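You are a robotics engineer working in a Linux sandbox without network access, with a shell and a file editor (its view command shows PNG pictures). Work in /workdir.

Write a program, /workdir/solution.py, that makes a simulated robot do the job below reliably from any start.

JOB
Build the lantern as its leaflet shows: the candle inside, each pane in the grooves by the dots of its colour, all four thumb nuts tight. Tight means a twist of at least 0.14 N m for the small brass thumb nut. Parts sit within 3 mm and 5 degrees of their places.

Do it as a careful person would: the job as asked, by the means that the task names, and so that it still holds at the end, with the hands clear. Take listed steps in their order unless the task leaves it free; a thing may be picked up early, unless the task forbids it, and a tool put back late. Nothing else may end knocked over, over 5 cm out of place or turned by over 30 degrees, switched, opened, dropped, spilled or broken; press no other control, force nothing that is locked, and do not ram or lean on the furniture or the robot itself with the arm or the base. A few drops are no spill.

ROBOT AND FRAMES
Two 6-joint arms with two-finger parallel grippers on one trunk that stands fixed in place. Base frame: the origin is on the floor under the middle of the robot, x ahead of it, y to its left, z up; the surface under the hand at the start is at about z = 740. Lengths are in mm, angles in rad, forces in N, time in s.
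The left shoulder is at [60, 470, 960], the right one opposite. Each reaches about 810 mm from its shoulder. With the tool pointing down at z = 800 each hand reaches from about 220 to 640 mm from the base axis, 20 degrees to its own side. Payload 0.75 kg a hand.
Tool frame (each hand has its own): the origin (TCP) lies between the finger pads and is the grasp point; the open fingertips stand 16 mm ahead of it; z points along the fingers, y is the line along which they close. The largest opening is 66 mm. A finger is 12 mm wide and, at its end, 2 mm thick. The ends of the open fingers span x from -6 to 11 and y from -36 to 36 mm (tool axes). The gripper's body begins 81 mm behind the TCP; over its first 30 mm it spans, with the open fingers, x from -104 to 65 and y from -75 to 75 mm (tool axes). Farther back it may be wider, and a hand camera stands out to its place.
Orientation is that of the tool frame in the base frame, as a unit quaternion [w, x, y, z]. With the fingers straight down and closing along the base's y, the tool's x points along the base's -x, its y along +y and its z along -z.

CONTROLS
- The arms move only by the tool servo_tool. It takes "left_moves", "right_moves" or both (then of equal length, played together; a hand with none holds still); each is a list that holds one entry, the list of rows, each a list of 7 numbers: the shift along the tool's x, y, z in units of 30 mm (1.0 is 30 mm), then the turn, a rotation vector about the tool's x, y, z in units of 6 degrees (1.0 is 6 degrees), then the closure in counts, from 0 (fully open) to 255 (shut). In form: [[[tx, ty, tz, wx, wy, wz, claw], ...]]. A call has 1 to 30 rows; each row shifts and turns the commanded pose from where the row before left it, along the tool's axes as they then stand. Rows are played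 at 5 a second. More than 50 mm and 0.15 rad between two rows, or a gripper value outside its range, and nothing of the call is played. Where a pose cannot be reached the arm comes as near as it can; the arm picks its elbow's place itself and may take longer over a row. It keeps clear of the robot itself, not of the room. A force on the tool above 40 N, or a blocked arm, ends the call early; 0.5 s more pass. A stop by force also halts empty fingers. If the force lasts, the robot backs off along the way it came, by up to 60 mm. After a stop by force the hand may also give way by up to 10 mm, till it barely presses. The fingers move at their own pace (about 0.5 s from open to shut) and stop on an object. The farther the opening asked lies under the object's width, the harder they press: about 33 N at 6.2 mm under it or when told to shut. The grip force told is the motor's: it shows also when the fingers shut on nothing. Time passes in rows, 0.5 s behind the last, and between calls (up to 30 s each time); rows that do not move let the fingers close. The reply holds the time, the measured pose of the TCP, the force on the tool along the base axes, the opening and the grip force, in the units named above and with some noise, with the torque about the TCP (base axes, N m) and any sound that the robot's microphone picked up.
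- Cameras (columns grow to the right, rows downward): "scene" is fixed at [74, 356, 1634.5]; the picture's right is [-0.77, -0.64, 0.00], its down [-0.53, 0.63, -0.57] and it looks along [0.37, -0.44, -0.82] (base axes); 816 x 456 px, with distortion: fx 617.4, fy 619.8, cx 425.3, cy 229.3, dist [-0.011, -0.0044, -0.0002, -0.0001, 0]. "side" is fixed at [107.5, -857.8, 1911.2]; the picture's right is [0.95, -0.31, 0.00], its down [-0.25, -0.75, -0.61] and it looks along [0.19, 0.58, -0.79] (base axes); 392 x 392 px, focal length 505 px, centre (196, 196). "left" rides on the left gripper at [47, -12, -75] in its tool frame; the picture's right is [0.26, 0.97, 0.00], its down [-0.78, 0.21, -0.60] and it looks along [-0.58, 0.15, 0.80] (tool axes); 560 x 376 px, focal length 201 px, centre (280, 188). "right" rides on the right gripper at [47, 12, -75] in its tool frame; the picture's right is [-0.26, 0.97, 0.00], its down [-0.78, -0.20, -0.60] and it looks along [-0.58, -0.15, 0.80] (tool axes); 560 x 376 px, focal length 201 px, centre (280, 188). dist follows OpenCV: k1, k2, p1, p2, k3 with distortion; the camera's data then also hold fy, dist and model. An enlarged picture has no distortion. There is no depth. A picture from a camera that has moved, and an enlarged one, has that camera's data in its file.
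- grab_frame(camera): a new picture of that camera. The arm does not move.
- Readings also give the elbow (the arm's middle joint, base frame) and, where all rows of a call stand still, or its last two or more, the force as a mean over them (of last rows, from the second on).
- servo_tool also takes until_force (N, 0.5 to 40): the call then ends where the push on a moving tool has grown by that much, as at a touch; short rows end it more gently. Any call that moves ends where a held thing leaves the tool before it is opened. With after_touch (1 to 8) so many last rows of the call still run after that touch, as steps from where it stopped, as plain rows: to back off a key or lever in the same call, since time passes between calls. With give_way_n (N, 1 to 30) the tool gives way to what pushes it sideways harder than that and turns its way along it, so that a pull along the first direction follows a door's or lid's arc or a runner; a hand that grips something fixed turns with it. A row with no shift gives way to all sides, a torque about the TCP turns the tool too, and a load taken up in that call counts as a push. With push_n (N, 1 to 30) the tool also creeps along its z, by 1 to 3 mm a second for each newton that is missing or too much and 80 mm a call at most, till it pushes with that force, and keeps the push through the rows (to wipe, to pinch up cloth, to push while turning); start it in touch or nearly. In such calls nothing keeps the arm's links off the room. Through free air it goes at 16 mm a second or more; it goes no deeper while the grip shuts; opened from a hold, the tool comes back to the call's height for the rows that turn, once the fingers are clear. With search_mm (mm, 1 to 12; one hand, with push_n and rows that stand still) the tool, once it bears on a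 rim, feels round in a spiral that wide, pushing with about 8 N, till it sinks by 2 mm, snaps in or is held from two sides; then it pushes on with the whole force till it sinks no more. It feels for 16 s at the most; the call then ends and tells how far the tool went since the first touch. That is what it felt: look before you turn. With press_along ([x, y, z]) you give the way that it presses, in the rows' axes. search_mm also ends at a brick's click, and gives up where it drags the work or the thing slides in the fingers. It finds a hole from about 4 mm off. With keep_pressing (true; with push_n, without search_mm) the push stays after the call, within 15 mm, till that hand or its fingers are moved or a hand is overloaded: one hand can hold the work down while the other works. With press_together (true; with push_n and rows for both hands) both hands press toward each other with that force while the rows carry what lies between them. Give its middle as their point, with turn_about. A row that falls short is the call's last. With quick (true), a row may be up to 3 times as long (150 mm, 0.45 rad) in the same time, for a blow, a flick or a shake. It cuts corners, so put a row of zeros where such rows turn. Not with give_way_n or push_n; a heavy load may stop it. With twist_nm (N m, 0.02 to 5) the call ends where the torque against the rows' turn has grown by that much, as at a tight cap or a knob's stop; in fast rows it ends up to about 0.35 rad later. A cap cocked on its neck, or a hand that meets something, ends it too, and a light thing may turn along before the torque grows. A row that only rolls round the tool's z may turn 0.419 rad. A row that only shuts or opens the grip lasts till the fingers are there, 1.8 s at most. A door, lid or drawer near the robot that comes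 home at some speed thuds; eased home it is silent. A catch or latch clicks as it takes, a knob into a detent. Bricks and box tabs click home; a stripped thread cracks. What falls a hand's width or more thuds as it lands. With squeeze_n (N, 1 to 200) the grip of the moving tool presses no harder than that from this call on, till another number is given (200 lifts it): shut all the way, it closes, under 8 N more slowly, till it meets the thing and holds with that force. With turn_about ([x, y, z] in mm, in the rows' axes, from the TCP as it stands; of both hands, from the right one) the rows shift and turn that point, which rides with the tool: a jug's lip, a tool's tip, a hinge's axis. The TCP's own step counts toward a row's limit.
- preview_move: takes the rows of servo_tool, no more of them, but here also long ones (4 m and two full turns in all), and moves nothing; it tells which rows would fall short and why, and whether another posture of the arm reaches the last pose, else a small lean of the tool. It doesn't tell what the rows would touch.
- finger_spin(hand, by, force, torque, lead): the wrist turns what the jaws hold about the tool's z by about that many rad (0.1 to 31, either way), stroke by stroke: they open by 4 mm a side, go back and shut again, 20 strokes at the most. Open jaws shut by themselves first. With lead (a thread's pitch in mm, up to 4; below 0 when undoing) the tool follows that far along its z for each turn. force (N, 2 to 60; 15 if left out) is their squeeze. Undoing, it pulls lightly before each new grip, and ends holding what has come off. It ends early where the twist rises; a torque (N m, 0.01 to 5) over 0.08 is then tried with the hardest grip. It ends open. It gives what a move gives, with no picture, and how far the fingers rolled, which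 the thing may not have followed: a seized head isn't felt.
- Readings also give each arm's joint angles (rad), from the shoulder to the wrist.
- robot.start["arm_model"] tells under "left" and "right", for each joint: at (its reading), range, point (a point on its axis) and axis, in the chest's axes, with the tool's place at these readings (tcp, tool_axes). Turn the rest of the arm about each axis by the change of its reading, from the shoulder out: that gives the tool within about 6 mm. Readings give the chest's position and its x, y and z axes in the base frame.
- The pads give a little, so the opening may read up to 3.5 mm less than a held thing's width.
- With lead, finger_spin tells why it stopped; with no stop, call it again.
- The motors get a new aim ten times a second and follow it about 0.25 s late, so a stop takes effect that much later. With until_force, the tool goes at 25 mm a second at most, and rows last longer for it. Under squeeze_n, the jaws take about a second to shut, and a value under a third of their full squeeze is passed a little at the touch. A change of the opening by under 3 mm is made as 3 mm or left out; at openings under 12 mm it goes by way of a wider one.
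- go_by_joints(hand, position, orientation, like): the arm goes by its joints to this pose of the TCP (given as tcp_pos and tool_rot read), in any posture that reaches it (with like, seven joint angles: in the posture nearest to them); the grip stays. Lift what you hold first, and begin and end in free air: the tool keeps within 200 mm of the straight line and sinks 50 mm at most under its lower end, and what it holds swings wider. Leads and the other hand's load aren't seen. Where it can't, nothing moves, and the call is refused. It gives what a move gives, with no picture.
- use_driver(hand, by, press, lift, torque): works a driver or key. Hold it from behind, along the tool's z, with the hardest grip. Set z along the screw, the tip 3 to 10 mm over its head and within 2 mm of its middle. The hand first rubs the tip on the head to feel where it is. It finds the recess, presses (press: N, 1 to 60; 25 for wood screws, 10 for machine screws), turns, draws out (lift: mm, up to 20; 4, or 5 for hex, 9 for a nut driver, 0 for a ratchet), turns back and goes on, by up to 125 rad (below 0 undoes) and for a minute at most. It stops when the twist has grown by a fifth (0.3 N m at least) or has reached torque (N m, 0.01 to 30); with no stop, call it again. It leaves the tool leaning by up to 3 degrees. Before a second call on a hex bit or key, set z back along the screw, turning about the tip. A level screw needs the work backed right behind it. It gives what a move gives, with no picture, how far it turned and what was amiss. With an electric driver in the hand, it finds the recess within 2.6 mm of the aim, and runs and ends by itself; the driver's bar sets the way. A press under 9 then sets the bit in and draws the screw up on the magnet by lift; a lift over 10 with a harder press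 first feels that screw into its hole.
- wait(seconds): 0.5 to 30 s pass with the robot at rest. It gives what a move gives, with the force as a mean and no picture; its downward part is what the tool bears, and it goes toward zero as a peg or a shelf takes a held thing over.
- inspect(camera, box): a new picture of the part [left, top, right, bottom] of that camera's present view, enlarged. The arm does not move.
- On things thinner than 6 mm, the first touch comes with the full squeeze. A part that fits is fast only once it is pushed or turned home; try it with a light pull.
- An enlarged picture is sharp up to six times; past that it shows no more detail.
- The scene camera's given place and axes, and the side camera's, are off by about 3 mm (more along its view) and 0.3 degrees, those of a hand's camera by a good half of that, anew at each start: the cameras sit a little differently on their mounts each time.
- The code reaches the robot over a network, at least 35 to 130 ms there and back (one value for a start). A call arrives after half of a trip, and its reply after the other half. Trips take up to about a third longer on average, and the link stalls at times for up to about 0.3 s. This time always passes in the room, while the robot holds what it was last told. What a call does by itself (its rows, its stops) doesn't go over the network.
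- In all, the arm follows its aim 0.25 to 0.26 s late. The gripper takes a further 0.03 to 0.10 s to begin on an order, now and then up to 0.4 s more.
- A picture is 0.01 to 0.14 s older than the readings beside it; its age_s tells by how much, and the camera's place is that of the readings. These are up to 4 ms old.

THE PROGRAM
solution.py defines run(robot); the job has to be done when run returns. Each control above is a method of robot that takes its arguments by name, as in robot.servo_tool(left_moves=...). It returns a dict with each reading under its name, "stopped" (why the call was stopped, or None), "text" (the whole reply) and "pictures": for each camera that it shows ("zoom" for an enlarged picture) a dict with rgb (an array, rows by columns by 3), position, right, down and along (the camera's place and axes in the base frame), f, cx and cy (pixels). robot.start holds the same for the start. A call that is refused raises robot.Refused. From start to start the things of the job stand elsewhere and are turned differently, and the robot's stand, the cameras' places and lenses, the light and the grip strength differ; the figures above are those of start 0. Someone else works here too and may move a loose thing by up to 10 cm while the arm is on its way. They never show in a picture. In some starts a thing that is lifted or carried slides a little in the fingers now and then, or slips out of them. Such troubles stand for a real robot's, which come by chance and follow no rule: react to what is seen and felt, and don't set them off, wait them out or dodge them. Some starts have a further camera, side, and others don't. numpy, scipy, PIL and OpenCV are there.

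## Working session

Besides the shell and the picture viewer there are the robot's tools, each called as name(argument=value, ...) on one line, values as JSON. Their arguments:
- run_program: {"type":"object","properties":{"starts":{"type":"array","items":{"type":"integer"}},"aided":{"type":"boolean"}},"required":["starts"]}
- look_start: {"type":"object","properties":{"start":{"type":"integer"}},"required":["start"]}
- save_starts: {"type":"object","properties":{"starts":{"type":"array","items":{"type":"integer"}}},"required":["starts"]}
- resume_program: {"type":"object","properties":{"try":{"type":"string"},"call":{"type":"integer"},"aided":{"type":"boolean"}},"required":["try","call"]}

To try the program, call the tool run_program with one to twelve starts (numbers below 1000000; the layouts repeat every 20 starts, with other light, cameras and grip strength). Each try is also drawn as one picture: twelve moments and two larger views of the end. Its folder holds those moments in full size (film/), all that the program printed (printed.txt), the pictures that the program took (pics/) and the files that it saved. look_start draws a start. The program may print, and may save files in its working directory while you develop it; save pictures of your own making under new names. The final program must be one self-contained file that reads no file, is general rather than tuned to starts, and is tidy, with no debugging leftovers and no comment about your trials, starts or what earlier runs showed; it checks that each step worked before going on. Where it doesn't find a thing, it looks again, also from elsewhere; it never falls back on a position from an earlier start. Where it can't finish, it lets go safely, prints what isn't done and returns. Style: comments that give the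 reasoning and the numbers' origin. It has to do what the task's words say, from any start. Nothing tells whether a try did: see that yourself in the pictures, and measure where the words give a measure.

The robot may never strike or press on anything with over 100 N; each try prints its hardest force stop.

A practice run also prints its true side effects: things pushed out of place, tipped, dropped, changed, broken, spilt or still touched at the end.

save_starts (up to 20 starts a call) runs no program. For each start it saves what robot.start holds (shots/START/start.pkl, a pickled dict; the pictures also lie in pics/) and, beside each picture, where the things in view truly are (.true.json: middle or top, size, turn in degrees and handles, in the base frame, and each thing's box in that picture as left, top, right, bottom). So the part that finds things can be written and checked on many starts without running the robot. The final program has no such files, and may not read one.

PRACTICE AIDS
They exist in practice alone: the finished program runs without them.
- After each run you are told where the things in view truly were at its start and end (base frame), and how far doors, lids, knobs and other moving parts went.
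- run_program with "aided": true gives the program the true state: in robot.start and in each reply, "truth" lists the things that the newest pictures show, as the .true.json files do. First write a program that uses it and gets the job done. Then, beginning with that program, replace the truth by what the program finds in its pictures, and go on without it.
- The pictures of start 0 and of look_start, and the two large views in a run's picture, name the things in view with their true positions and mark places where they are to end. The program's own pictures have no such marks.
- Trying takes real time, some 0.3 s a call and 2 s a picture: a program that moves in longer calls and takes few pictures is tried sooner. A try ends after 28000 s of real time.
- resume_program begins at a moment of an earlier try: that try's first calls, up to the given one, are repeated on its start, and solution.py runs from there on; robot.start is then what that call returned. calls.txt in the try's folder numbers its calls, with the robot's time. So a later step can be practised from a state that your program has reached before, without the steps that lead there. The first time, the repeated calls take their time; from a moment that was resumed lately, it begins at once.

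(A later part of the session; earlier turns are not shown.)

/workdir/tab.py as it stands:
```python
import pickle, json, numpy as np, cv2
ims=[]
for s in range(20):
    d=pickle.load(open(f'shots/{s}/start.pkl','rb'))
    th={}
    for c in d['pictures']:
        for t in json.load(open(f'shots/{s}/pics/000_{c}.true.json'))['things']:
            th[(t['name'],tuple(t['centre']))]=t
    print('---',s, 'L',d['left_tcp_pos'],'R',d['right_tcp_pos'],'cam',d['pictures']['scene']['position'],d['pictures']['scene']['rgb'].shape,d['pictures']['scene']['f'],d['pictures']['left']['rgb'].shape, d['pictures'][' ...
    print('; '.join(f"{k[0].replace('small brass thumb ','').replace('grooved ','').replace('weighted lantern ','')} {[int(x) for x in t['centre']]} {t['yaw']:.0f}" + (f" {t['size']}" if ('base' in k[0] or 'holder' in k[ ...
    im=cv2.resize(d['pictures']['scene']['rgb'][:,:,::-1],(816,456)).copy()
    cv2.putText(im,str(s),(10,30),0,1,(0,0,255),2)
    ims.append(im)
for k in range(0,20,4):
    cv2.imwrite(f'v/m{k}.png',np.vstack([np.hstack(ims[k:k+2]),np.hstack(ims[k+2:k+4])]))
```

run_program(starts=[5], aided=true)

```text
start 5: the program ran to its end; ended at 1 s after 10 calls; force stops 0; side effects: none; picture: runs/002_start5/film.png
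truly, at the start (base frame, mm): weighted lantern base middle [456.0, -96.0, 812.0], turned 19.0 degrees; grooved post middle [532.0, -357.0, 800.0], turned -86.0 degrees; grooved post middle [536.0, -408.0, 800.0], turned -86.0 degrees; grooved post middle [540.0, -460.0, 800.0], turned -86.0 degrees; grooved post middle [544.0, -512.0, 800.0], turned -86.0 degrees; red pane middle [492.0, 174.0, 798.0], turned 12.0 degrees; yellow pane middle [481.0, 222.0, 798.0], turned 12.0 degrees; blue pane middle [513.0, 76.0, 798.0], turned 12.0 degrees; green pane middle [503.0, 125.0, 798.0], turned 12.0 degrees; battery candle middle [385.0, 40.0, 761.0], turned 106.0 degrees; lantern roof middle [397.0, -457.0, 759.0], turned -85.0 degrees; small brass thumb nut middle [368.0, -288.0, 748.0], turned -172.0 degrees; small brass thumb nut middle [525.0, -233.0, 748.0], turned 176.0 degrees; small brass thumb nut middle [478.0, -230.0, 748.0], turned 169.0 degrees; small brass thumb nut middle [569.0, -270.0, 748.0], turned 93.0 degrees; pane holder middle [497.0, 149.0, 753.0], turned -78.0 degrees
truly, at the end (base frame, mm): weighted lantern base middle [456.0, -96.0, 812.0], turned 19.0 degrees; grooved post middle [532.0, -357.0, 800.0], turned -86.0 degrees; grooved post middle [536.0, -408.0, 800.0], turned -86.0 degrees; grooved post middle [540.0, -460.0, 800.0], turned -86.0 degrees; grooved post middle [544.0, -512.0, 800.0], turned -86.0 degrees; red pane middle [492.0, 174.0, 798.0], turned 12.0 degrees; yellow pane middle [481.0, 222.0, 798.0], turned 12.0 degrees; blue pane middle [513.0, 76.0, 798.0], turned 12.0 degrees; green pane middle [503.0, 125.0, 798.0], turned 12.0 degrees; battery candle middle [385.0, 40.0, 761.0], turned 106.0 degrees; lantern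 roof middle [397.0, -457.0, 759.0], turned -85.0 degrees; small brass thumb nut middle [368.0, -288.0, 748.0], turned -172.0 degrees; small brass thumb nut middle [525.0, -233.0, 748.0], turned 176.0 degrees; small brass thumb nut middle [478.0, -230.0, 748.0], turned 169.0 degrees; small brass thumb nut middle [569.0, -270.0, 748.0], turned 93.0 degrees; pane holder middle [497.0, 149.0, 753.0], turned -78.0 degrees
s an f, cx and cy of its own
leaf2 {'position': array([  85.6, -813.2, 1417.5]), 'right': array([ 0.8554, -0.5179,  0.    ]), 'down': array([-0.3334, -0.5507, -0.7652]), 'along': array([ 0.3963,  0.6546, -0.6438]), 'f': 2666.5, 'cx': -385.1, 'cy': 630.0, 'age_s': 0.049, 'rgb': (453, 816, 3)}
4.53 times; it has an f, cx and cy of its own
leaf3 {'position': array([  85.6, -813.2, 1417.5]), 'right': array([ 0.8554, -0.5179,  0.    ]), 'down': array([-0.3334, -0.5507, -0.7652]), 'along': array([ 0.3963,  0.6546, -0.6438]), 'f': 2671.0, 'cx': 114.0, 'cy': 585.0, 'age_s': 0.025, 'rgb': (453, 816, 3)}
4.54 times; it has an f, cx and cy of its own
leaf4 {'position': array([  85.6, -813.2, 1417.5]), 'right': array([ 0.8554, -0.5179,  0.    ]), 'down': array([-0.3334, -0.5507, -0.7652]), 'along': array([ 0.3963,  0.6546, -0.6438]), 'f': 2671.0, 'cx': -113.0, 'cy': 268.3, 'age_s': 0.045, 'rgb': (453, 816, 3)}
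4.54 times; it has an f, cx and cy of its own
base {'position': array([  85.6, -813.2, 1417.5]), 'right': array([ 0.8554, -0.5179,  0.    ]), 'down': array([-0.3334, -0.5507, -0.7652]), 'along': array([ 0.3963,  0.6546, -0.6438]), 'f': 2227.1, 'cx': 532.0, 'cy': 298.9, 'age_s': 0.022, 'rgb': (453, 816, 3)}
3.78 times; it has an f, cx and cy of its own
posts {'position': array([  85.6, -813.2, 1417.5]), 'right': array([ 0.8554, -0.5179,  0.    ]), 'down': array([-0.3334, -0.5507, -0.7652]), 'along': array([ 0.3963,  0.6546, -0.6438]), 'f': 1666.3, 'cx': 39.9, 'cy': -30.2, 'age_s': 0.041, 'rgb': (453, 816, 3)}
2.83 times; it has an f, cx and cy of its own
roof {'position': array([  85.6, -813.2, 1417.5]), 'right': array([ 0.8554, -0.5179,  0.    ]), 'down': array([-0.3334, -0.5507, -0.7652]), 'along': array([ 0.3963,  0.6546, -0.6438]), 'f': 2130.0, 'cx': 191.3, 'cy': -363.2, 'age_s': 0.018, 'rgb': (453, 816, 3)}
3.62 times; it has an f, cx and cy of its own
panes {'position': array([  85.6, -813.2, 1417.5]), 'right': array([ 0.8554, -0.5179,  0.    ]), 'down': array([-0.3334, -0.5507, -0.7652]), 'along': array([ 0.3963,  0.6546, -0.6438]), 'f': 2137.1, 'cx': 645.2, 'cy': 504.3, 'age_s': 0.018, 'rgb': (453, 816, 3)}
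3.63 times; it has an f, cx and cy of its own
nuts {'position': array([  85.6, -813.2, 1417.5]), 'right': array([ 0.8554, -0.5179,  0.    ]), 'down': array([-0.3334, -0.5507, -0.7652]), 'along': array([ 0.3963,  0.6546, -0.6438]), 'f': 2968.0, 'cx': 257.9, 'cy': -53.8, 'age_s': 0.017, 'rgb': (453, 816, 3)}
5.04 times; it has an f, cx and cy of its own
```

```bash
cd /workdir; ls -R runs/002_start5 | head -50; cat runs/002_start5/calls.txt; cat > mont.py <<'E'
import sys, cv2, numpy as np
# mont.py out cols width files...
out, cols, w = sys.argv[1], int(sys.argv[2]), int(sys.argv[3])
ims=[]
for f in sys.argv[4:]:
    im=cv2.imread(f); h=int(round(im.shape[0]*w/im.shape[1]))
    im=cv2.resize(im,(w,h),interpolation=cv2.INTER_AREA if w<im.shape[1] else cv2.INTER_CUBIC)
    cv2.putText(im,f.split('/')[-1][:-4],(4,14),0,0.5,(0,255,255),1)
    ims.append(im)
H=max(i.shape[0] for i in ims)
ims=[np.pad(i,((0,H-i.shape[0]),(0,0),(0,0))) for i in ims]
while len(ims)%cols: ims.append(np.zeros_like(ims[0]))
cv2.imwrite(out,np.vstack([np.hstack(ims[k:k+cols]) for k in range(0,len(ims),cols)]))
E
python3 mont.py v/a.png 2 816 $(ls runs/002_start5/pics/*zoom*.png | sed -n 2,5p);  python3 mont.py v/b.png 2 816 $(ls runs/002_start5/pics/*zoom*.png | sed -n 6,9p)
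```

```text
runs/002_start5:
calls.txt
film
film.png
pics
printed.txt
solution.py

runs/002_start5/film:
00_0s.png
01_0s.png
02_0s.png
03_0s.png
04_0s.png
05_0s.png
06_1s.png
07_1s.png
08_1s.png
09_1s.png
10_1s.png
11_1s.png

runs/002_start5/pics:
000_left.json
000_left.png
000_right.json
000_right.png
000_scene.json
000_scene.png
000_side.json
000_side.png
001_zoom.json
001_zoom.png
002_zoom.json
002_zoom.png
003_zoom.json
003_zoom.png
004_zoom.json
004_zoom.png
005_zoom.json
005_zoom.png
006_zoom.json
006_zoom.png
007_zoom.json
007_zoom.png
008_zoom.json
008_zoom.png
009_zoom.json
009_zoom.png
010_zoom.json
1 0.1 s inspect
2 0.2 s inspect
3 0.3 s inspect
4 0.4 s inspect
5 0.5 s inspect
6 0.6 s inspect
7 0.8 s inspect
8 0.9 s inspect
9 1.0 s inspect
10 1.1 s inspect
```

View /workdir/v/a.png

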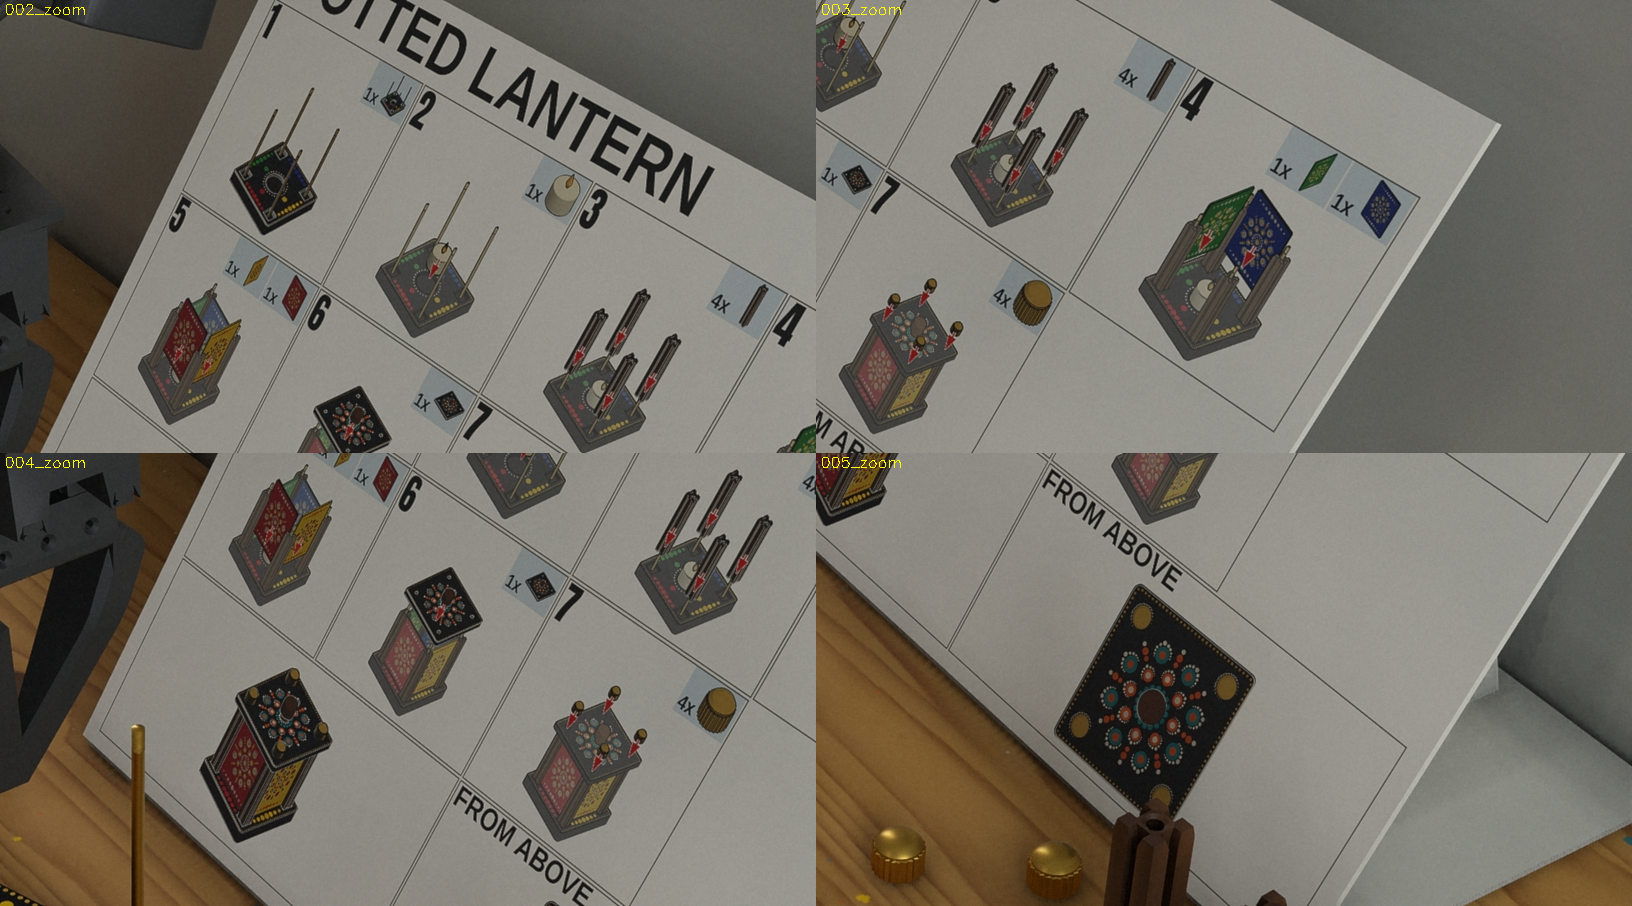

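View /workdir/v/b.png

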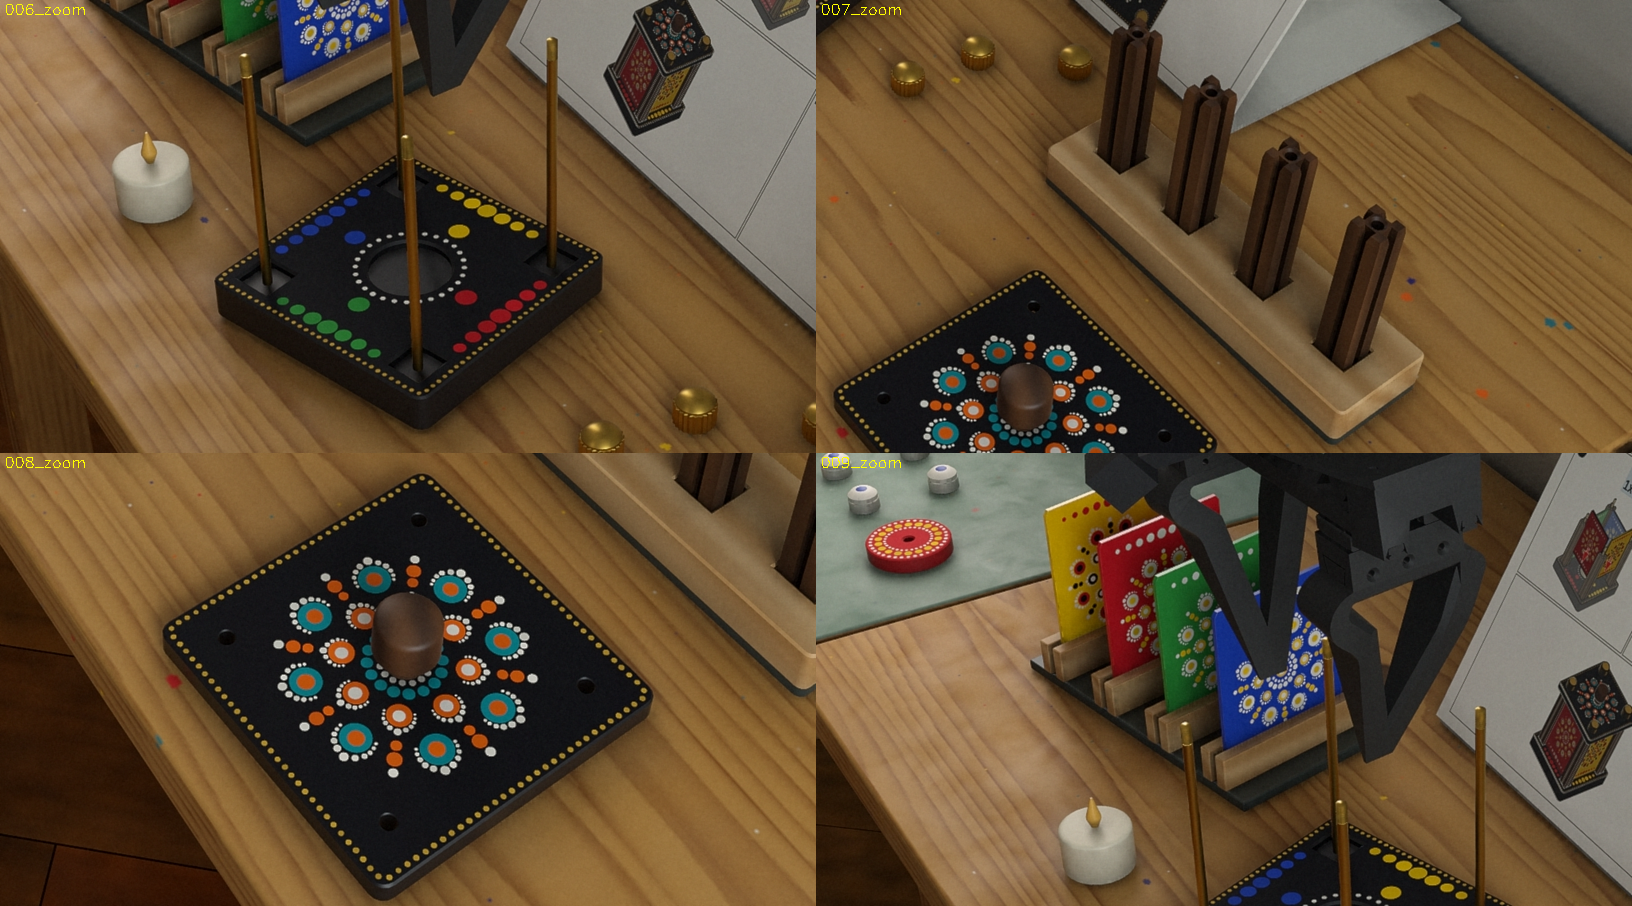

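```bash
cd /workdir
cat > solution.py <<'E'
import numpy as np, cv2, time, pickle
from scipy.spatial.transform import Rotation as Ro
def pose(r,h):
    q=r[h+'_tool_rot']; return np.array(r[h+'_tcp_pos']), Ro.from_quat([q[1],q[2],q[3],q[0]]).as_matrix()
def run(robot):
    print([a for a in dir(robot) if not a.startswith('__')])
    r=robot.start
    print(r.keys())
    def mv(rows, **k):
        t=time.time()
        r=robot.servo_tool(right_moves=[rows], **k)
        print(round(time.time()-t,2), r['clock'], r['right_tcp_pos'], r['right_tool_rot'], r['right_ft_force'], r['right_joint angles'], list(r['pictures']))
        return r
    print(r['right_tcp_pos'])
    r=mv([[0,0,0,0,0,0,0]]); print(r['text']); print(r.keys())
    r=mv([[0,0,0,0,0,0,0]])
    r=mv([[1,0,0,0,0,0,0]])
    r=mv([[0,0,0,0,0,0,0]])
    r=mv([[-1,0,0,0,0,0,0]])
    r=mv([[0,0,0,0,0,0,0]])
    for i in range(10): r=mv([[1/30,0,0,0,0,0,0]])
    for i in range(10): r=mv([[-1/30,0,0,0,0,0,0]])
    for i in range(10): r=mv([[0,1/30,0,0,0,0,0]])
    for i in range(10): r=mv([[0,-1/30,0,0,0,0,0]])
    for i in range(10): r=mv([[0,0,1/30,0,0,0,0]])
    for i in range(10): r=mv([[0,0,-1/30,0,0,0,0]])
    t=time.time(); r=robot.wait(seconds=1); print(time.time()-t, r['text'])
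    print(robot.preview_move(right_moves=[[[0,0,1,0,0,0,0]]]))
    print(robot.preview_move(right_moves=[[[-20,0,1,0,0,0,0]]]))
E
```

```text
(no output)
```

run_program(starts=[5])

```text
start 5: the program ran to its end; ended at 55 s after 69 calls; force stops 0; side effects: none; picture: runs/003_start5/film.png
truly, at the start (base frame, mm): weighted lantern base middle [456.0, -96.0, 812.0], turned 19.0 degrees; grooved post middle [532.0, -357.0, 800.0], turned -86.0 degrees; grooved post middle [536.0, -408.0, 800.0], turned -86.0 degrees; grooved post middle [540.0, -460.0, 800.0], turned -86.0 degrees; grooved post middle [544.0, -512.0, 800.0], turned -86.0 degrees; red pane middle [492.0, 174.0, 798.0], turned 12.0 degrees; yellow pane middle [481.0, 222.0, 798.0], turned 12.0 degrees; blue pane middle [513.0, 76.0, 798.0], turned 12.0 degrees; green pane middle [503.0, 125.0, 798.0], turned 12.0 degrees; battery candle middle [385.0, 40.0, 761.0], turned 106.0 degrees; lantern roof middle [397.0, -457.0, 759.0], turned -85.0 degrees; small brass thumb nut middle [368.0, -288.0, 748.0], turned -172.0 degrees; small brass thumb nut middle [525.0, -233.0, 748.0], turned 176.0 degrees; small brass thumb nut middle [478.0, -230.0, 748.0], turned 169.0 degrees; small brass thumb nut middle [569.0, -270.0, 748.0], turned 93.0 degrees; pane holder middle [497.0, 149.0, 753.0], turned -78.0 degrees
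truly, at the end (base frame, mm): weighted lantern base middle [456.0, -96.0, 812.0], turned 19.0 degrees; grooved post middle [532.0, -357.0, 800.0], turned -86.0 degrees; grooved post middle [536.0, -408.0, 800.0], turned -86.0 degrees; grooved post middle [540.0, -460.0, 800.0], turned -86.0 degrees; grooved post middle [544.0, -512.0, 800.0], turned -86.0 degrees; red pane middle [492.0, 174.0, 798.0], turned 12.0 degrees; yellow pane middle [481.0, 222.0, 798.0], turned 12.0 degrees; blue pane middle [513.0, 76.0, 798.0], turned 12.0 degrees; green pane middle [503.0, 125.0, 798.0], turned 12.0 degrees; battery candle middle [385.0, 40.0, 761.0], turned 106.0 degrees; lantern roof middle [397.0, -457.0, 759.0], turned -85.0 degrees; small brass thumb nut middle [368.0, -288.0, 748.0], turned -172.0 degrees; small brass thumb nut middle [525.0, -233.0, 748.0], turned 176.0 degrees; small brass thumb nut middle [478.0, -230.0, 748.0], turned 169.0 degrees; small brass thumb nut middle [569.0, -270.0, 748.0], turned 93.0 degrees; pane holder middle [497.0, 149.0, 753.0], turned -78.0 degrees
0] [0.552, -0.033, 0.0, 1.696, 0.003, 1.491, 0.55] []
0.39 46.7 [354.2, -288.2, 1034.4] [-0.005, -0.001, 1.0, -0.002] [3.7, 1.6, 0.0] [0.552, -0.033, 0.0, 1.696, 0.003, 1.491, 0.55] []
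0.49 47.5 [354.0, -288.3, 1034.5] [-0.006, -0.001, 1.0, -0.002] [2.6, 1.6, -0.6] [0.552, -0.033, 0.0, 1.696, 0.003, 1.491, 0.55] []
0.47 48.2 [353.0, -288.6, 1034.7] [-0.007, -0.001, 1.0, -0.003] [-0.9, -1.1, -4.5] [0.552, -0.033, 0.0, 1.696, 0.003, 1.496, 0.55] []
0.48 49.0 [352.5, -288.9, 1034.9] [-0.009, -0.001, 1.0, -0.003] [0.4, -1.1, -4.5] [0.552, -0.035, 0.0, 1.696, 0.003, 1.499, 0.55] []
0.43 49.8 [352.7, -289.0, 1035.1] [-0.009, -0.001, 1.0, -0.003] [-3.1, -2.3, -5.3] [0.553, -0.035, 0.0, 1.695, 0.003, 1.501, 0.55] []
0.51 50.6 [352.9, -288.5, 1037.2] [-0.008, -0.001, 1.0, -0.003] [-1.9, -3.2, -5.5] [0.553, -0.035, 0.0, 1.688, 0.003, 1.504, 0.55] []
0.88 51.4 [352.5, -288.9, 1037.6] [-0.009, -0.001, 1.0, -0.004] [-2.0, -1.0, -5.4] [0.553, -0.035, 0.0, 1.688, 0.003, 1.51, 0.55] []
0.48 52.2 [352.8, -288.7, 1038.7] [-0.009, -0.001, 1.0, -0.003] [-3.5, -1.7, -5.9] [0.553, -0.035, 0.0, 1.684, 0.003, 1.511, 0.55] []
0.41 53.0 [353.2, -288.6, 1040.2] [-0.008, -0.001, 1.0, -0.003] [-2.5, -2.4, -6.8] [0.553, -0.035, 0.0, 1.679, 0.003, 1.515, 0.55] []
0.9886198043823242 clock: 54.6
left_tcp_pos: [343.7, 87.5, 1036.9]
left_tool_rot: [-0.003, 0.0, 1.0, 0.004]
left_ft_force: [0.0, 0.1, -1.0]
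left_mean force: [-0.71, 0.83, -0.53]
left_ft_torque: [-0.07, -0.06, -0.01]
left_gripper_width: 66.0
left_grip_force: 0.0
left_joint angles: [0.932, 0.431, 0.0, 1.044, 0.0, 1.677, 0.932]
left_elbow: [167.0, 326.0, 1207.8]
right_tcp_pos: [353.4, -288.4, 1040.7]
right_tool_rot: [-0.008, -0.001, 1.0, -0.003]
right_ft_force: [-1.6, -1.8, -3.8]
right_mean force: [-2.07, -2.03, -5.49]
right_ft_torque: [0.11, -0.31, 0.0]
right_gripper_width: 66.0
right_grip_force: 0.1
right_joint angles: [0.553, -0.035, 0.0, 1.677, 0.003, 1.517, 0.55]
right_elbow: [102.2, -444.0, 1262.0]
chest position: [0.2, 0.0, 959.8]
chest axes: [[1.0, 0.0, 0.0], [0.0, 1.0, 0.0], [0.0, 0.0, 1.0]]
{'stopped': None, 'text': 'every row is in reach', 'every row is in reach': '', 'pictures': {}}
{'stopped': None, 'text': 'right hand would fall short: row 1 (row 1: the arm is stretched; short by 386.0 mm and 0.0 rad; no clear posture reaches the last pose from here)', 'right hand would fall short': 'row 1 (row 1: the arm is stretched; short by 386.0 mm and 0.0 rad; no clear posture reaches the last pose from here)', 'pictures': {}}
```

```bash
cd /workdir; ls runs; cat runs/003*/printed.txt | cut -c1-900; ls runs/003*/pics | wc -l
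```

```text
002_start5
003_start5
['Refused', '_answer', '_n', 'start']
dict_keys(['stopped', 'text', 'clock', 'left_tcp_pos', 'left_tool_rot', 'left_ft_force', 'left_ft_torque', 'left_gripper_width', 'left_grip_force', 'left_joint angles', 'left_elbow', 'right_tcp_pos', 'right_tool_rot', 'right_ft_force', 'right_ft_torque', 'right_gripper_width', 'right_grip_force', 'right_joint angles', 'right_elbow', 'chest position', 'chest axes', 'pictures', 'arm_model'])
[353.4, -288.4, 1044.8]
0.52 0.8 [353.4, -288.4, 1044.8] [-0.004, -0.001, 1.0, -0.002] [1.2, 1.4, 1.7] [0.553, -0.04, 0.0, 1.67, 0.002, 1.522, 0.55] []
clock: 0.8
left_tcp_pos: [343.9, 87.2, 1036.2]
left_tool_rot: [-0.002, 0.0, 1.0, 0.004]
left_ft_force: [6.0, -6.8, 5.3]
left_mean force: [3.91, -5.18, 3.65]
left_ft_torque: [0.21, 0.25, 0.03]
left_gripper_width: 66.0
left_grip_force: 0.0
left_joint angles: [0.934, 0.431, 0.0, 1.045, 0.0, 1.674, 0.932]
left_elbow: [167.0, 326.0, 1207.8]
right_tcp_pos: [353.4, -288.4, 1044.8]
right_tool_rot: [-0.004, -0.001, 1.0, -0.002]
right_ft_force: [1.2, 1.4, 1.7]
right_mean force: [1.69, 1.2, 1.07]
right_ft_torque: [-0.09, 0.09, 0.0]
right_gripper_width: 66.0
right_grip_force: 0.1
right_joint angles: [0.553, -0.04, 0.0, 1.67, 0.002, 1.522, 0.55]
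right_elbow: [99.9, -444.9, 1262.0]
right joints allow a turn about the tool's z of: [2.443, -3.491]
chest position: [0.2, 0.0, 959.8]
chest axes: [[1.0, 0.0, 0.0], [0.0, 1.0, 0.0], [0.0, 0.0, 1.0]]
dict_keys(['stopped', 'text', 'clock', 'left_tcp_pos', 'left_tool_rot', 'left_ft_force', 'left_mean force', 'left_ft_torque', 'left_gripper_width', 'left_grip_force', 'left_joint angles', 'left_elbow', 'right_tcp_pos', 'right_tool_rot', 'right_ft_force', 'right_mean force', 'right_ft_torque', 'right_gripper_width', 'right_grip_force', 'right_joint angles', 'right_elbow', "right joints allow a turn about the tool's z of", 'chest position', 'chest axes', 'pictures'])
0.44 1.6 [353.4, -288.4, 1044.7] [-0.004, -0.001, 1.0, -0.002] [1.9, 0.9, 0.8] [0.553, -0.04, 0.0, 1.67, 0.002, 1.522, 0.55] []
0.54 2.4 [327.7, -289.1, 1041.7] [-0.01, 0.0, 1.0, -0.005] [8.7, 3.7, 3.8] [0.593, -0.105, 0.0, 1.752, 0.002, 1.517, 0.592] []
0.84 3.2 [326.5, -289.5, 1041.8] [-0.01, 0.0, 1.0, -0.005] [6.7, 3.8, 2.6] [0.595, -0.106, 0.0, 1.756, 0.002, 1.517, 0.593] []
0.88 4.0 [347.9, -290.1, 1045.5] [-0.003, -0.002, 1.0, 0.0] [-7.6, -3.7, -4.4] [0.557, -0.061, 0.0, 1.691, 0.002, 1.517, 0.553] []
0.79 4.8 [349.2, -290.0, 1045.4] [-0.002, -0.001, 1.0, 0.0] [-8.5, -3.3, -4.5] [0.555, -0.059, 0.0, 1.688, 0.002, 1.517, 0.552] []
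0.57 5.6 [349.4, -290.0, 1045.6] [-0.002, -0.001, 1.0, 0.0] [-8.1, -4.3, -5.1] [0.555, -0.058, 0.0, 1.688, 0.002, 1.517, 0.552] []
1.1 6.4 [349.5, -289.9, 1045.8] [-0.002, -0.001, 1.0, 0.0] [-6.1, -3.7, -4.7] [0.555, -0.058, 0.0, 1.688, 0.002, 1.517, 0.552] []
0.83 7.2 [349.6, -289.8, 1045.9] [-0.002, -0.001, 1.0, 0.0] [-4.8, -4.1, -4.1] [0.555, -0.058, 0.0, 1.686, 0.002, 1.517, 0.553] []
0.62 8.0 [349.4, -289.5, 1045.9] [-0.002, -0.001, 1.0, 0.0] [-0.1, -1.5, 1.6] [0.557, -0.058, 0.0, 1.686, 0.002, 1.517, 0.553] []
0.59 8.8 [348.6, -288.6, 1046.1] [-0.002, -0.001, 1.0, 0.0] [-0.3, -0.3, 1.0] [0.56, -0.058, 0.0, 1.686, 0.002, 1.517, 0.559] []
0.54 9.6 [348.5, -288.6, 1046.1] [-0.002, -0.001, 1.0, 0.0] [0.7, -0.4, 0.3] [0.56, -0.058, 0.0, 1.686, 0.002, 1.517, 0.559] []
0.51 10.4 [347.8, -287.9, 1045.9] [-0.002, -0.001, 1.0, 0.0] [2.9, 1.2, 2.0] [0.564, -0.058, 0.0, 1.686, 0.002, 1.517, 0.56] []
0.48 11.2 [347.4, -287.8, 1045.5] [-0.003, -0.001, 1.0, 0.0] [4.9, 2.9, 3.7] [0.564, -0.058, 0.0, 1.688, 0.002, 1.517, 0.562] []
0.89 12.0 [347.3, -287.6, 1045.4] [-0.003, 0.0, 1.0, 0.0] [5.0, 1.6, 1.5] [0.565, -0.058, 0.0, 1.688, 0.002, 1.517, 0.564] []
0.71 12.8 [346.7, -287.7, 1044.8] [-0.003, 0.0, 1.0, -0.001] [6.0, 2.7, 3.3] [0.565, -0.058, 0.0, 1.691, 0.002, 1.517, 0.564] []
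0.59 13.6 [346.6, -287.7, 1044.7] [-0.003, -0.001, 1.0, -0.001] [5.5, 2.5, 2.5] [0.565, -0.059, 0.0, 1.691, 0.002, 1.517, 0.564] []
0.46 14.4 [346.5, -287.7, 1044.6] [-0.004, -0.001, 1.0, -0.001] [1.1, -0.6, 1.8] [0.565, -0.059, 0.0, 1.691, 0.002, 1.517, 0.564] []
0.54 15.2 [346.5, -287.7, 1044.6] [-0.004, -0.001, 1.0, -0.001] [-0.5, 0.2, -0.1] [0.565, -0.059, 0.0, 1.691, 0.002, 1.517, 0.564] []
0.55 16.0 [346.9, -288.2, 1044.6] [-0.004, -0.001, 1.0, -0.001] [-0.7, 0.4, -1.1] [0.564, -0.059, 0.0, 1.691, 0.002, 1.517, 0.56] []
0.43 16.8 [347.0, -288.4, 1044.5] [-0.003, -0.001, 1.0, -0.001] [-4.8, -1.3, -3.0] [0.564, -0.059, 0.0, 1.691, 0.002, 1.517, 0.56] []
0.99 17.6 [347.8, -289.1, 1044.8] [-0.003, -0.001, 1.0, -0.001] [-4.9, -2.5, -4.7] [0.56, -0.058, 0.0, 1.691, 0.003, 1.517, 0.557] []
0.68 18.4 [348.9, -289.0, 1046.0] [-0.002, -0.002, 1.0, 0.0] [-7.9, -4.0, -4.9] [0.559, -0.058, 0.0, 1.688, 0.003, 1.517, 0.555] []
0.48 19.1 [349.2, -289.1, 1046.2] [-0.002, -0.001, 1.0, 0.0] [-8.2, -3.7, -4.7] [0.557, -0.058, 0.0, 1.686, 0.003, 1.517, 0.555] []
0.45 20.0 [349.8, -288.5, 1045.5] [-0.003, -0.002, 1.0, 0.0] [-8.1, -3.3, -3.9] [0.557, -0.054, 0.0, 1.682, 0.003, 1.517, 0.553] []
0.65 20.8 [350.8, -289.2, 1045.5] [-0.003, -0.001, 1.0, 0.0] [-7.5, -4.6, -4.1] [0.555, -0.052, 0.0, 1.681, 0.003, 1.517, 0.552] []
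0.46 21.6 [352.7, -288.2, 1046.0] [-0.001, -0.001, 1.0, 0.001] [-7.0, -4.4, -4.6] [0.555, -0.047, 0.0, 1.674, 0.003, 1.517, 0.552] []
0.56 22.4 [352.9, -288.1, 1046.1] [-0.001, -0.001, 1.0, 0.001] [-3.0, -2.8, -0.2] [0.555, -0.047, 0.0, 1.672, 0.003, 1.517, 0.552] []
0.78 23.2 [352.7, -287.5, 1046.1] [-0.002, -0.001, 1.0, 0.001] [-6.9, -5.4, -5.1] [0.555, -0.045, 0.0, 1.672, 0.003, 1.517, 0.553] []
0.47 24.0 [352.1, -286.5, 1045.8] [-0.002, -0.001, 1.0, 0.001] [-4.7, -3.9, -3.2] [0.56, -0.045, 0.0, 1.672, 0.003, 1.518, 0.557] []
0.58 24.8 [352.2, -285.8, 1045.8] [-0.002, -0.001, 1.0, 0.0] [-6.6, -5.8, -5.1] [0.56, -0.044, 0.0, 1.67, 0.003, 1.518, 0.559] []
0.65 25.6 [352.4, -284.6, 1045.4] [-0.002, -0.001, 1.0, 0.0] [-8.2, -4.9, -4.4] [0.564, -0.04, 0.0, 1.669, 0.003, 1.518, 0.562] []
0.67 26.5 [353.1, -283.3, 1046.0] [-0.001, 0.0, 1.0, 0.001] [-6.5, -5.4, -5.0] [0.565, -0.037, 0.0, 1.663, 0.003, 1.518, 0.564] []
0.48 27.2 [353.6, -282.5, 1046.3] [-0.001, 0.0, 1.0, 0.001] [-6.9, -6.1, -4.3] [0.567, -0.035, 0.0, 1.66, 0.003, 1.518, 0.565] []
0.48 28.1 [353.1, -281.3, 1045.9] [-0.001, 0.0, 1.0, 0.001] [-7.7, -3.8, -3.6] [0.571, -0.035, 0.0, 1.66, 0.003, 1.518, 0.569] []
1.02 28.8 [353.6, -281.1, 1046.3] [-0.001, 0.0, 1.0, 0.001] [-7.3, -5.9, -5.5] [0.571, -0.033, 0.0, 1.656, 0.003, 1.518, 0.569] []
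0.58 29.6 [353.7, -281.0, 1046.4] [-0.001, 0.0, 1.0, 0.001] [-4.7, -3.2, -2.7] [0.571, -0.031, 0.0, 1.656, 0.003, 1.518, 0.569] []
0.66 30.5 [353.7, -281.0, 1046.4] [-0.001, 0.0, 1.0, 0.001] [-2.1, -1.6, -1.1] [0.571, -0.031, 0.0, 1.655, 0.003, 1.52, 0.569] []
0.53 31.3 [353.8, -281.2, 1046.4] [-0.001, -0.001, 1.0, 0.001] [-1.4, 0.2, 0.0] [0.571, -0.031, 0.0, 1.655, 0.003, 1.52, 0.569] []
0.61 32.1 [354.0, -281.4, 1046.0] [-0.001, -0.001, 1.0, 0.001] [2.6, 1.4, 0.8] [0.569, -0.031, 0.0, 1.656, 0.003, 1.52, 0.565] []
0.64 32.9 [353.9, -283.2, 1044.6] [-0.004, -0.001, 1.0, -0.001] [4.2, 2.9, 3.4] [0.565, -0.031, 0.0, 1.66, 0.003, 1.52, 0.562] []
0.45 33.7 [353.8, -283.4, 1044.5] [-0.004, -0.001, 1.0, -0.001] [1.0, 1.4, 1.5] [0.565, -0.031, 0.0, 1.662, 0.003, 1.52, 0.562] []
0.99 34.5 [354.0, -283.6, 1044.6] [-0.004, -0.001, 1.0, -0.001] [2.7, 2.0, -0.2] [0.564, -0.031, 0.0, 1.662, 0.003, 1.52, 0.56] []
0.67 35.5 [354.2, -284.1, 1044.5] [-0.004, -0.001, 1.0, -0.001] [2.4, 2.1, 1.1] [0.562, -0.031, 0.0, 1.662, 0.003, 1.52, 0.559] []
0.6 36.2 [354.7, -284.8, 1044.5] [-0.004, -0.001, 1.0, -0.001] [2.3, 2.5, 0.8] [0.56, -0.031, 0.0, 1.662, 0.003, 1.52, 0.557] []
0.71 37.0 [355.2, -286.0, 1044.5] [-0.004, -0.001, 1.0, -0.001] [6.0, 4.7, 2.2] [0.557, -0.031, 0.0, 1.662, 0.003, 1.52, 0.552] []
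0.63 37.9 [354.9, -287.2, 1043.5] [-0.005, -0.001, 1.0, -0.002] [5.8, 4.5, 2.9] [0.553, -0.031, 0.0, 1.665, 0.003, 1.52, 0.55] []
0.49 38.6 [354.4, -287.7, 1042.2] [-0.007, -0.001, 1.0, -0.002] [5.1, 3.8, 2.5] [0.553, -0.033, 0.0, 1.669, 0.003, 1.52, 0.55] []
0.52 39.4 [354.4, -287.6, 1041.2] [-0.006, -0.001, 1.0, -0.003] [6.5, 3.6, 4.3] [0.553, -0.033, 0.0, 1.672, 0.003, 1.517, 0.55] []
1.03 40.2 [354.4, -287.8, 1040.3] [-0.006, -0.001, 1.0, -0.003] [5.0, 4.0, 4.8] [0.553, -0.033, 0.0, 1.676, 0.003, 1.513, 0.55] []
0.59 41.0 [354.0, -288.1, 1038.3] [-0.007, -0.001, 1.0, -0.003] [7.0, 4.1, 3.9] [0.552, -0.033, 0.0, 1.682, 0.003, 1.506, 0.55] []
0.67 41.8 [354.3, -287.9, 1038.2] [-0.006, -0.001, 1.0, -0.002] [4.6, 3.9, 3.4] [0.552, -0.033, 0.0, 1.682, 0.003, 1.504, 0.55] []
0.61 42.6 [354.3, -288.0, 1038.0] [-0.006, -0.001, 1.0, -0.002] [4.0, 3.4, 3.3] [0.552, -0.033, 0.0, 1.684, 0.003, 1.504, 0.55] []
0.53 43.5 [354.6, -287.9, 1037.3] [-0.005, -0.001, 1.0, -0.002] [6.1, 3.0, 3.9] [0.552, -0.033, 0.0, 1.686, 0.003, 1.501, 0.55] []
0.69 44.2 [353.7, -288.2, 1035.4] [-0.007, -0.001, 1.0, -0.003] [6.4, 3.0, 3.7] [0.552, -0.033, 0.0, 1.693, 0.003, 1.496, 0.55] []
0.68 45.0 [354.2, -288.2, 1034.5] [-0.005, -0.001, 1.0, -0.002] [6.1, 2.7, 4.4] [0.552, -0.033, 0.0, 1.696, 0.003, 1.491, 0.55] []
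0.83 45.9 [354.2, -288.2, 1034.5] [-0.005, -0.001, 1.0, -0.002] [2.9, 0.4, 0.0] [0.552, -0.033, 0.0, 1.696, 0.003, 1.491, 0.55] []
0.39 46.7 [354.2, -288.2, 1034.4] [-0.005, -0.001, 1.0, -0.002] [3.7, 1.6, 0.0] [0.552, -0.033, 0.0, 1.696, 0.003, 1.491, 0.55] []
0.49 47.5 [354.0, -288.3, 1034.5] [-0.006, -0.001, 1.0, -0.002] [2.6, 1.6, -0.6] [0.552, -0.033, 0.0, 1.696, 0.003, 1.491, 0.55] []
0.47 48.2 [353.0, -288.6, 1034.7] [-0.007, -0.001, 1.0, -0.003] [-0.9, -1.1, -4.5] [0.552, -0.033, 0.0, 1.696, 0.003, 1.496, 0.55] []
0.48 49.0 [352.5, -288.9, 1034.9] [-0.009, -0.001, 1.0, -0.003] [0.4, -1.1, -4.5] [0.552, -0.035, 0.0, 1.696, 0.003, 1.499, 0.55] []
0.43 49.8 [352.7, -289.0, 1035.1] [-0.009, -0.001, 1.0, -0.003] [-3.1, -2.3, -5.3] [0.553, -0.035, 0.0, 1.695, 0.003, 1.501, 0.55] []
0.51 50.6 [352.9, -288.5, 1037.2] [-0.008, -0.001, 1.0, -0.003] [-1.9, -3.2, -5.5] [0.553, -0.035, 0.0, 1.688, 0.003, 1.504, 0.55] []
0.88 51.4 [352.5, -288.9, 1037.6] [-0.009, -0.001, 1.0, -0.004] [-2.0, -1.0, -5.4] [0.553, -0.035, 0.0, 1.688, 0.003, 1.51, 0.55] []
0.48 52.2 [352.8, -288.7, 1038.7] [-0.009, -0.001, 1.0, -0.003] [-3.5, -1.7, -5.9] [0.553, -0.035, 0.0, 1.684, 0.003, 1.511, 0.55] []
0.41 53.0 [353.2, -288.6, 1040.2] [-0.008, -0.001, 1.0, -0.003] [-2.5, -2.4, -6.8] [0.553, -0.035, 0.0, 1.679, 0.003, 1.515, 0.55] []
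0.9886198043823242 clock: 54.6
left_tcp_pos: [343.7, 87.5, 1036.9]
left_tool_rot: [-0.003, 0.0, 1.0, 0.004]
left_ft_force: [0.0, 0.1, -1.0]
left_mean force: [-0.71, 0.83, -0.53]
left_ft_torque: [-0.07, -0.06, -0.01]
left_gripper_width: 66.0
left_grip_force: 0.0
left_joint angles: [0.932, 0.431, 0.0, 1.044, 0.0, 1.677, 0.932]
left_elbow: [167.0, 326.0, 1207.8]
right_tcp_pos: [353.4, -288.4, 1040.7]
right_tool_rot: [-0.008, -0.001, 1.0, -0.003]
right_ft_force: [-1.6, -1.8, -3.8]
right_mean force: [-2.07, -2.03, -5.49]
right_ft_torque: [0.11, -0.31, 0.0]
right_gripper_width: 66.0
right_grip_force: 0.1
right_joint angles: [0.553, -0.035, 0.0, 1.677, 0.003, 1.517, 0.55]
right_elbow: [102.2, -444.0, 1262.0]
chest position: [0.2, 0.0, 959.8]
chest axes: [[1.0, 0.0, 0.0], [0.0, 1.0, 0.0], [0.0, 0.0, 1.0]]
{'stopped': None, 'text': 'every row is in reach', 'every row is in reach': '', 'pictures': {}}
{'stopped': None, 'text': 'right hand would fall short: row 1 (row 1: the arm is stretched; short by 386.0 mm and 0.0 rad; no clear posture reaches the last pose from here)', 'right hand would fall short': 'row 1 (row 1: the arm is stretched; short by 386.0 mm and 0.0 rad; no clear posture reaches the last pose from here)', 'pictures': {}}
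8
```

```bash
cd /workdir
mkdir -p src; cat > src/x0.py <<'E'
import numpy as np, cv2, time, pickle
from scipy.spatial.transform import Rotation as Ro
np.set_printoptions(precision=2, suppress=True, linewidth=200)
def T_(R=np.eye(3),p=(0,0,0)):
    T=np.eye(4); T[:3,:3]=R; T[:3,3]=p; return T
def rv(v): return Ro.from_rotvec(v).as_matrix()
def lg(R): return Ro.from_matrix(R).as_rotvec()
def inv(T): return T_(T[:3,:3].T,-T[:3,:3].T@T[:3,3])
DOWN=np.diag([-1.,1,-1])
def Rz(d): return rv([0,0,np.radians(d)])
def Rx(d): return rv([np.radians(d),0,0])
def Ry(d): return rv([0,np.radians(d),0])
J=[0,1,3,4,5,6]
class Arm:
    def __init__(s,robot,h):
        s.robot=robot; s.h=h; m=robot.start['arm_model'][h]
        s.q0=np.array(m['at'])[J]; s.pt=np.array(m['point'])[J]+[0,0,960]; s.ax=np.array(m['axis'])[J]
        s.ax/=np.linalg.norm(s.ax,axis=1)[:,None]
        s.T0=T_(Ro.from_matrix(np.array(m['tool_axes']).T).as_matrix(),np.array(m['tcp'])+[0,0,960])
        s.take(robot.start); s.cmd=s.T.copy(); s.claw=0
    def take(s,r):
        q=r[s.h+'_tool_rot']; s.T=T_(Ro.from_quat([q[1],q[2],q[3],q[0]]).as_matrix(),r[s.h+'_tcp_pos'])
        s.q=np.array(r[s.h+'_joint angles'])[J]; s.r=r; return r
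    def fk(s,q,jac=False):
        T=np.eye(4); A=[];P=[]
        for a,p,d in zip(s.ax,s.pt,q-s.q0):
            A.append(T[:3,:3]@a); P.append(T[:3,:3]@p+T[:3,3])
            R=rv(a*d); T=T@T_(R,p-R@p)
        T=T@s.T0
        if jac: return T,np.vstack([np.cross(A,T[:3,3]-np.array(P)).T,np.array(A).T])
        return T
    def ik(s,T,q=None):
        q=(s.q if q is None else q).copy()
        for i in range(40):
            F,Jc=s.fk(q,True); e=np.r_[T[:3,3]-F[:3,3],lg(T[:3,:3]@F[:3,:3].T)]
            d=np.linalg.solve(Jc,e); q+=d*min(1,0.3/max(abs(d).max(),1e-9))
            if abs(d).max()<1e-6: break
        return q
    def play(s,poses,**k):
        for i in range(0,len(poses),30):
            rows=[]
            for T in poses[i:i+30]:
                D=inv(s.cmd)@T; rows.append([float(x) for x in np.r_[D[:3,3]/30,lg(D[:3,:3])/np.radians(6),s.claw]]); s.cmd=T
            r=s.take(s.robot.servo_tool(**{s.h+'_moves':[rows]},**k))
            if r['stopped']: print('STOP',r['stopped']); break
        return r
    def line(s,T,v=30,w=0.13):
        A=s.cmd; d=T[:3,3]-A[:3,3]; r=lg(T[:3,:3]@A[:3,:3].T)
        n=int(max(1,np.ceil(np.linalg.norm(d)/v),np.ceil(np.linalg.norm(r)/w)))
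        return [T_(rv(r*k/n)@A[:3,:3],A[:3,3]+d*k/n) for k in range(1,n+1)]
    def move(s,T,v=30,**k): return s.play(s.line(T,v),**k)
    def goj(s,T):
        q=Ro.from_matrix(T[:3,:3]).as_quat()
        r=s.take(s.robot.go_by_joints(hand=s.h,position=[float(x) for x in T[:3,3]],orientation=[float(x) for x in q[[3,0,1,2]]])); s.cmd=T; return r
    def err(s,T): return np.r_[s.T[:3,3]-T[:3,3],np.degrees(lg(s.T[:3,:3]@T[:3,:3].T))]
    def dither(s,amp,n=12,lo=0.3):
        T=s.cmd; q=s.ik(T)
        return s.play([s.fk(q+amp*(-1)**k*(1-(1-lo)*k/n)) for k in range(n)]+[T])
def camT(p): return T_(np.array([p['right'],p['down'],p['along']]).T,p['position'])
def proj(p,X):
    c=(np.atleast_2d(X)-p['position'])@camT(p)[:3,:3]
    return c[:,:2]/c[:,2:]*p['f']+[p['cx'],p['cy']]
def truth(robot,name): return [t for t in robot.start['truth'] if name in t['name']]
E
cat > src/e1.py <<'E'
def run(robot):
    R=Arm(robot,'right'); L=Arm(robot,'left'); log=[]
    def snap(tag,A,X=None,zoom=1,cam=None):
        cam=cam or A.h
        if X is None: r=robot.grab_frame(camera=cam); p=r['pictures'][cam]
        else:
            p=robot.start['pictures'][cam]; H,W=p['rgb'].shape[:2]
            if cam==A.h:
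                q=robot.start[A.h+'_tool_rot']; T0=T_(Ro.from_quat([q[1],q[2],q[3],q[0]]).as_matrix(),robot.start[A.h+'_tcp_pos'])
                C=A.T@inv(T0)@camT(p); p=dict(p,position=C[:3,3],right=C[:3,0],down=C[:3,1],along=C[:3,2])
            u,v=proj(p,X)[0]; w,h=W/zoom/2,H/zoom/2
            u=np.clip(u,w,W-w); v=np.clip(v,h,H-h)
            r=robot.inspect(camera=cam,box=[int(u-w),int(v-h),int(u+w),int(v+h)]); p=r['pictures']['zoom']
        log.append(dict(tag=tag,pic=p,T=A.T,q=A.q,h=A.h,cmd=A.cmd))
    print(robot.start['truth'][0])
    B=np.array(truth(robot,'base')[0]['centre']); B[2]=760
    L.goj(T_(DOWN,[380,330,1050])); print(L.err(L.cmd))
    # gripper shape
    for yaw in (0,90):
        R.goj(T_(Rz(yaw)@DOWN,[400,-150,960])); print(R.err(R.cmd))
        snap('grip',R,[400,-150,1030],2.2,'scene')
    for k,(yaw,dx,dy,z) in enumerate([(0,-20,0,930),(19,-20,0,930),(64,0,0,930),(109,0,0,930),(-26,0,0,930),(-71,0,0,930),(0,-60,-60,1000),(0,-60,60,1000),(0,-100,-20,920)]):
        T=T_(Rz(yaw)@DOWN,[B[0]+dx,B[1]+dy,z])
        R.move(T); e0=R.err(T); dq0=R.ik(R.T)-R.ik(T)
        t=time.time(); R.dither(np.array([.025,.035,.035,.05,.05,.05]),14); 
        print(k,e0,R.err(T),dq0*1000,(R.ik(R.T)-R.ik(T))*1000,round(time.time()-t,1))
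        snap('base',R,B,1.6)
    P=np.array(truth(robot,'post')[0]['centre']); P[2]=854
    R.move(T_(DOWN,[P[0]-20,P[1],960])); R.move(T_(DOWN,[P[0],P[1],890])); snap('post',R); snap('post',R,P,5)
    R.move(T_(DOWN,[P[0]+35,P[1]-10,890])); snap('post',R,P,5)
    P=np.array(truth(robot,'roof')[0]['centre']); P[2]=748
    R.move(T_(DOWN,[P[0]-20,P[1],900])); R.move(T_(DOWN,[P[0]-25,P[1],840])); snap('roof',R,P,1.5)
    P=np.array(truth(robot,'nut')[0]['centre'])
    R.move(T_(DOWN,[P[0],P[1],840])); R.move(T_(DOWN,[P[0],P[1],790])); snap('nut',R,P,5)
    R.move(T_(DOWN,[P[0],P[1],950]))
    P=np.array(truth(robot,'blue')[0]['centre']); P[2]=849
    L.move(T_(Rz(12)@DOWN,[P[0],P[1],1000])); L.move(T_(Rz(12)@DOWN,[P[0],P[1],900])); snap('pane',L); snap('pane',L,P,2.5)
    pickle.dump(dict(log=log,start={k:v for k,v in robot.start.items()}),open('log.pkl','wb'))
E
cat src/x0.py src/e1.py > solution.py
```

```text
(no output)
```

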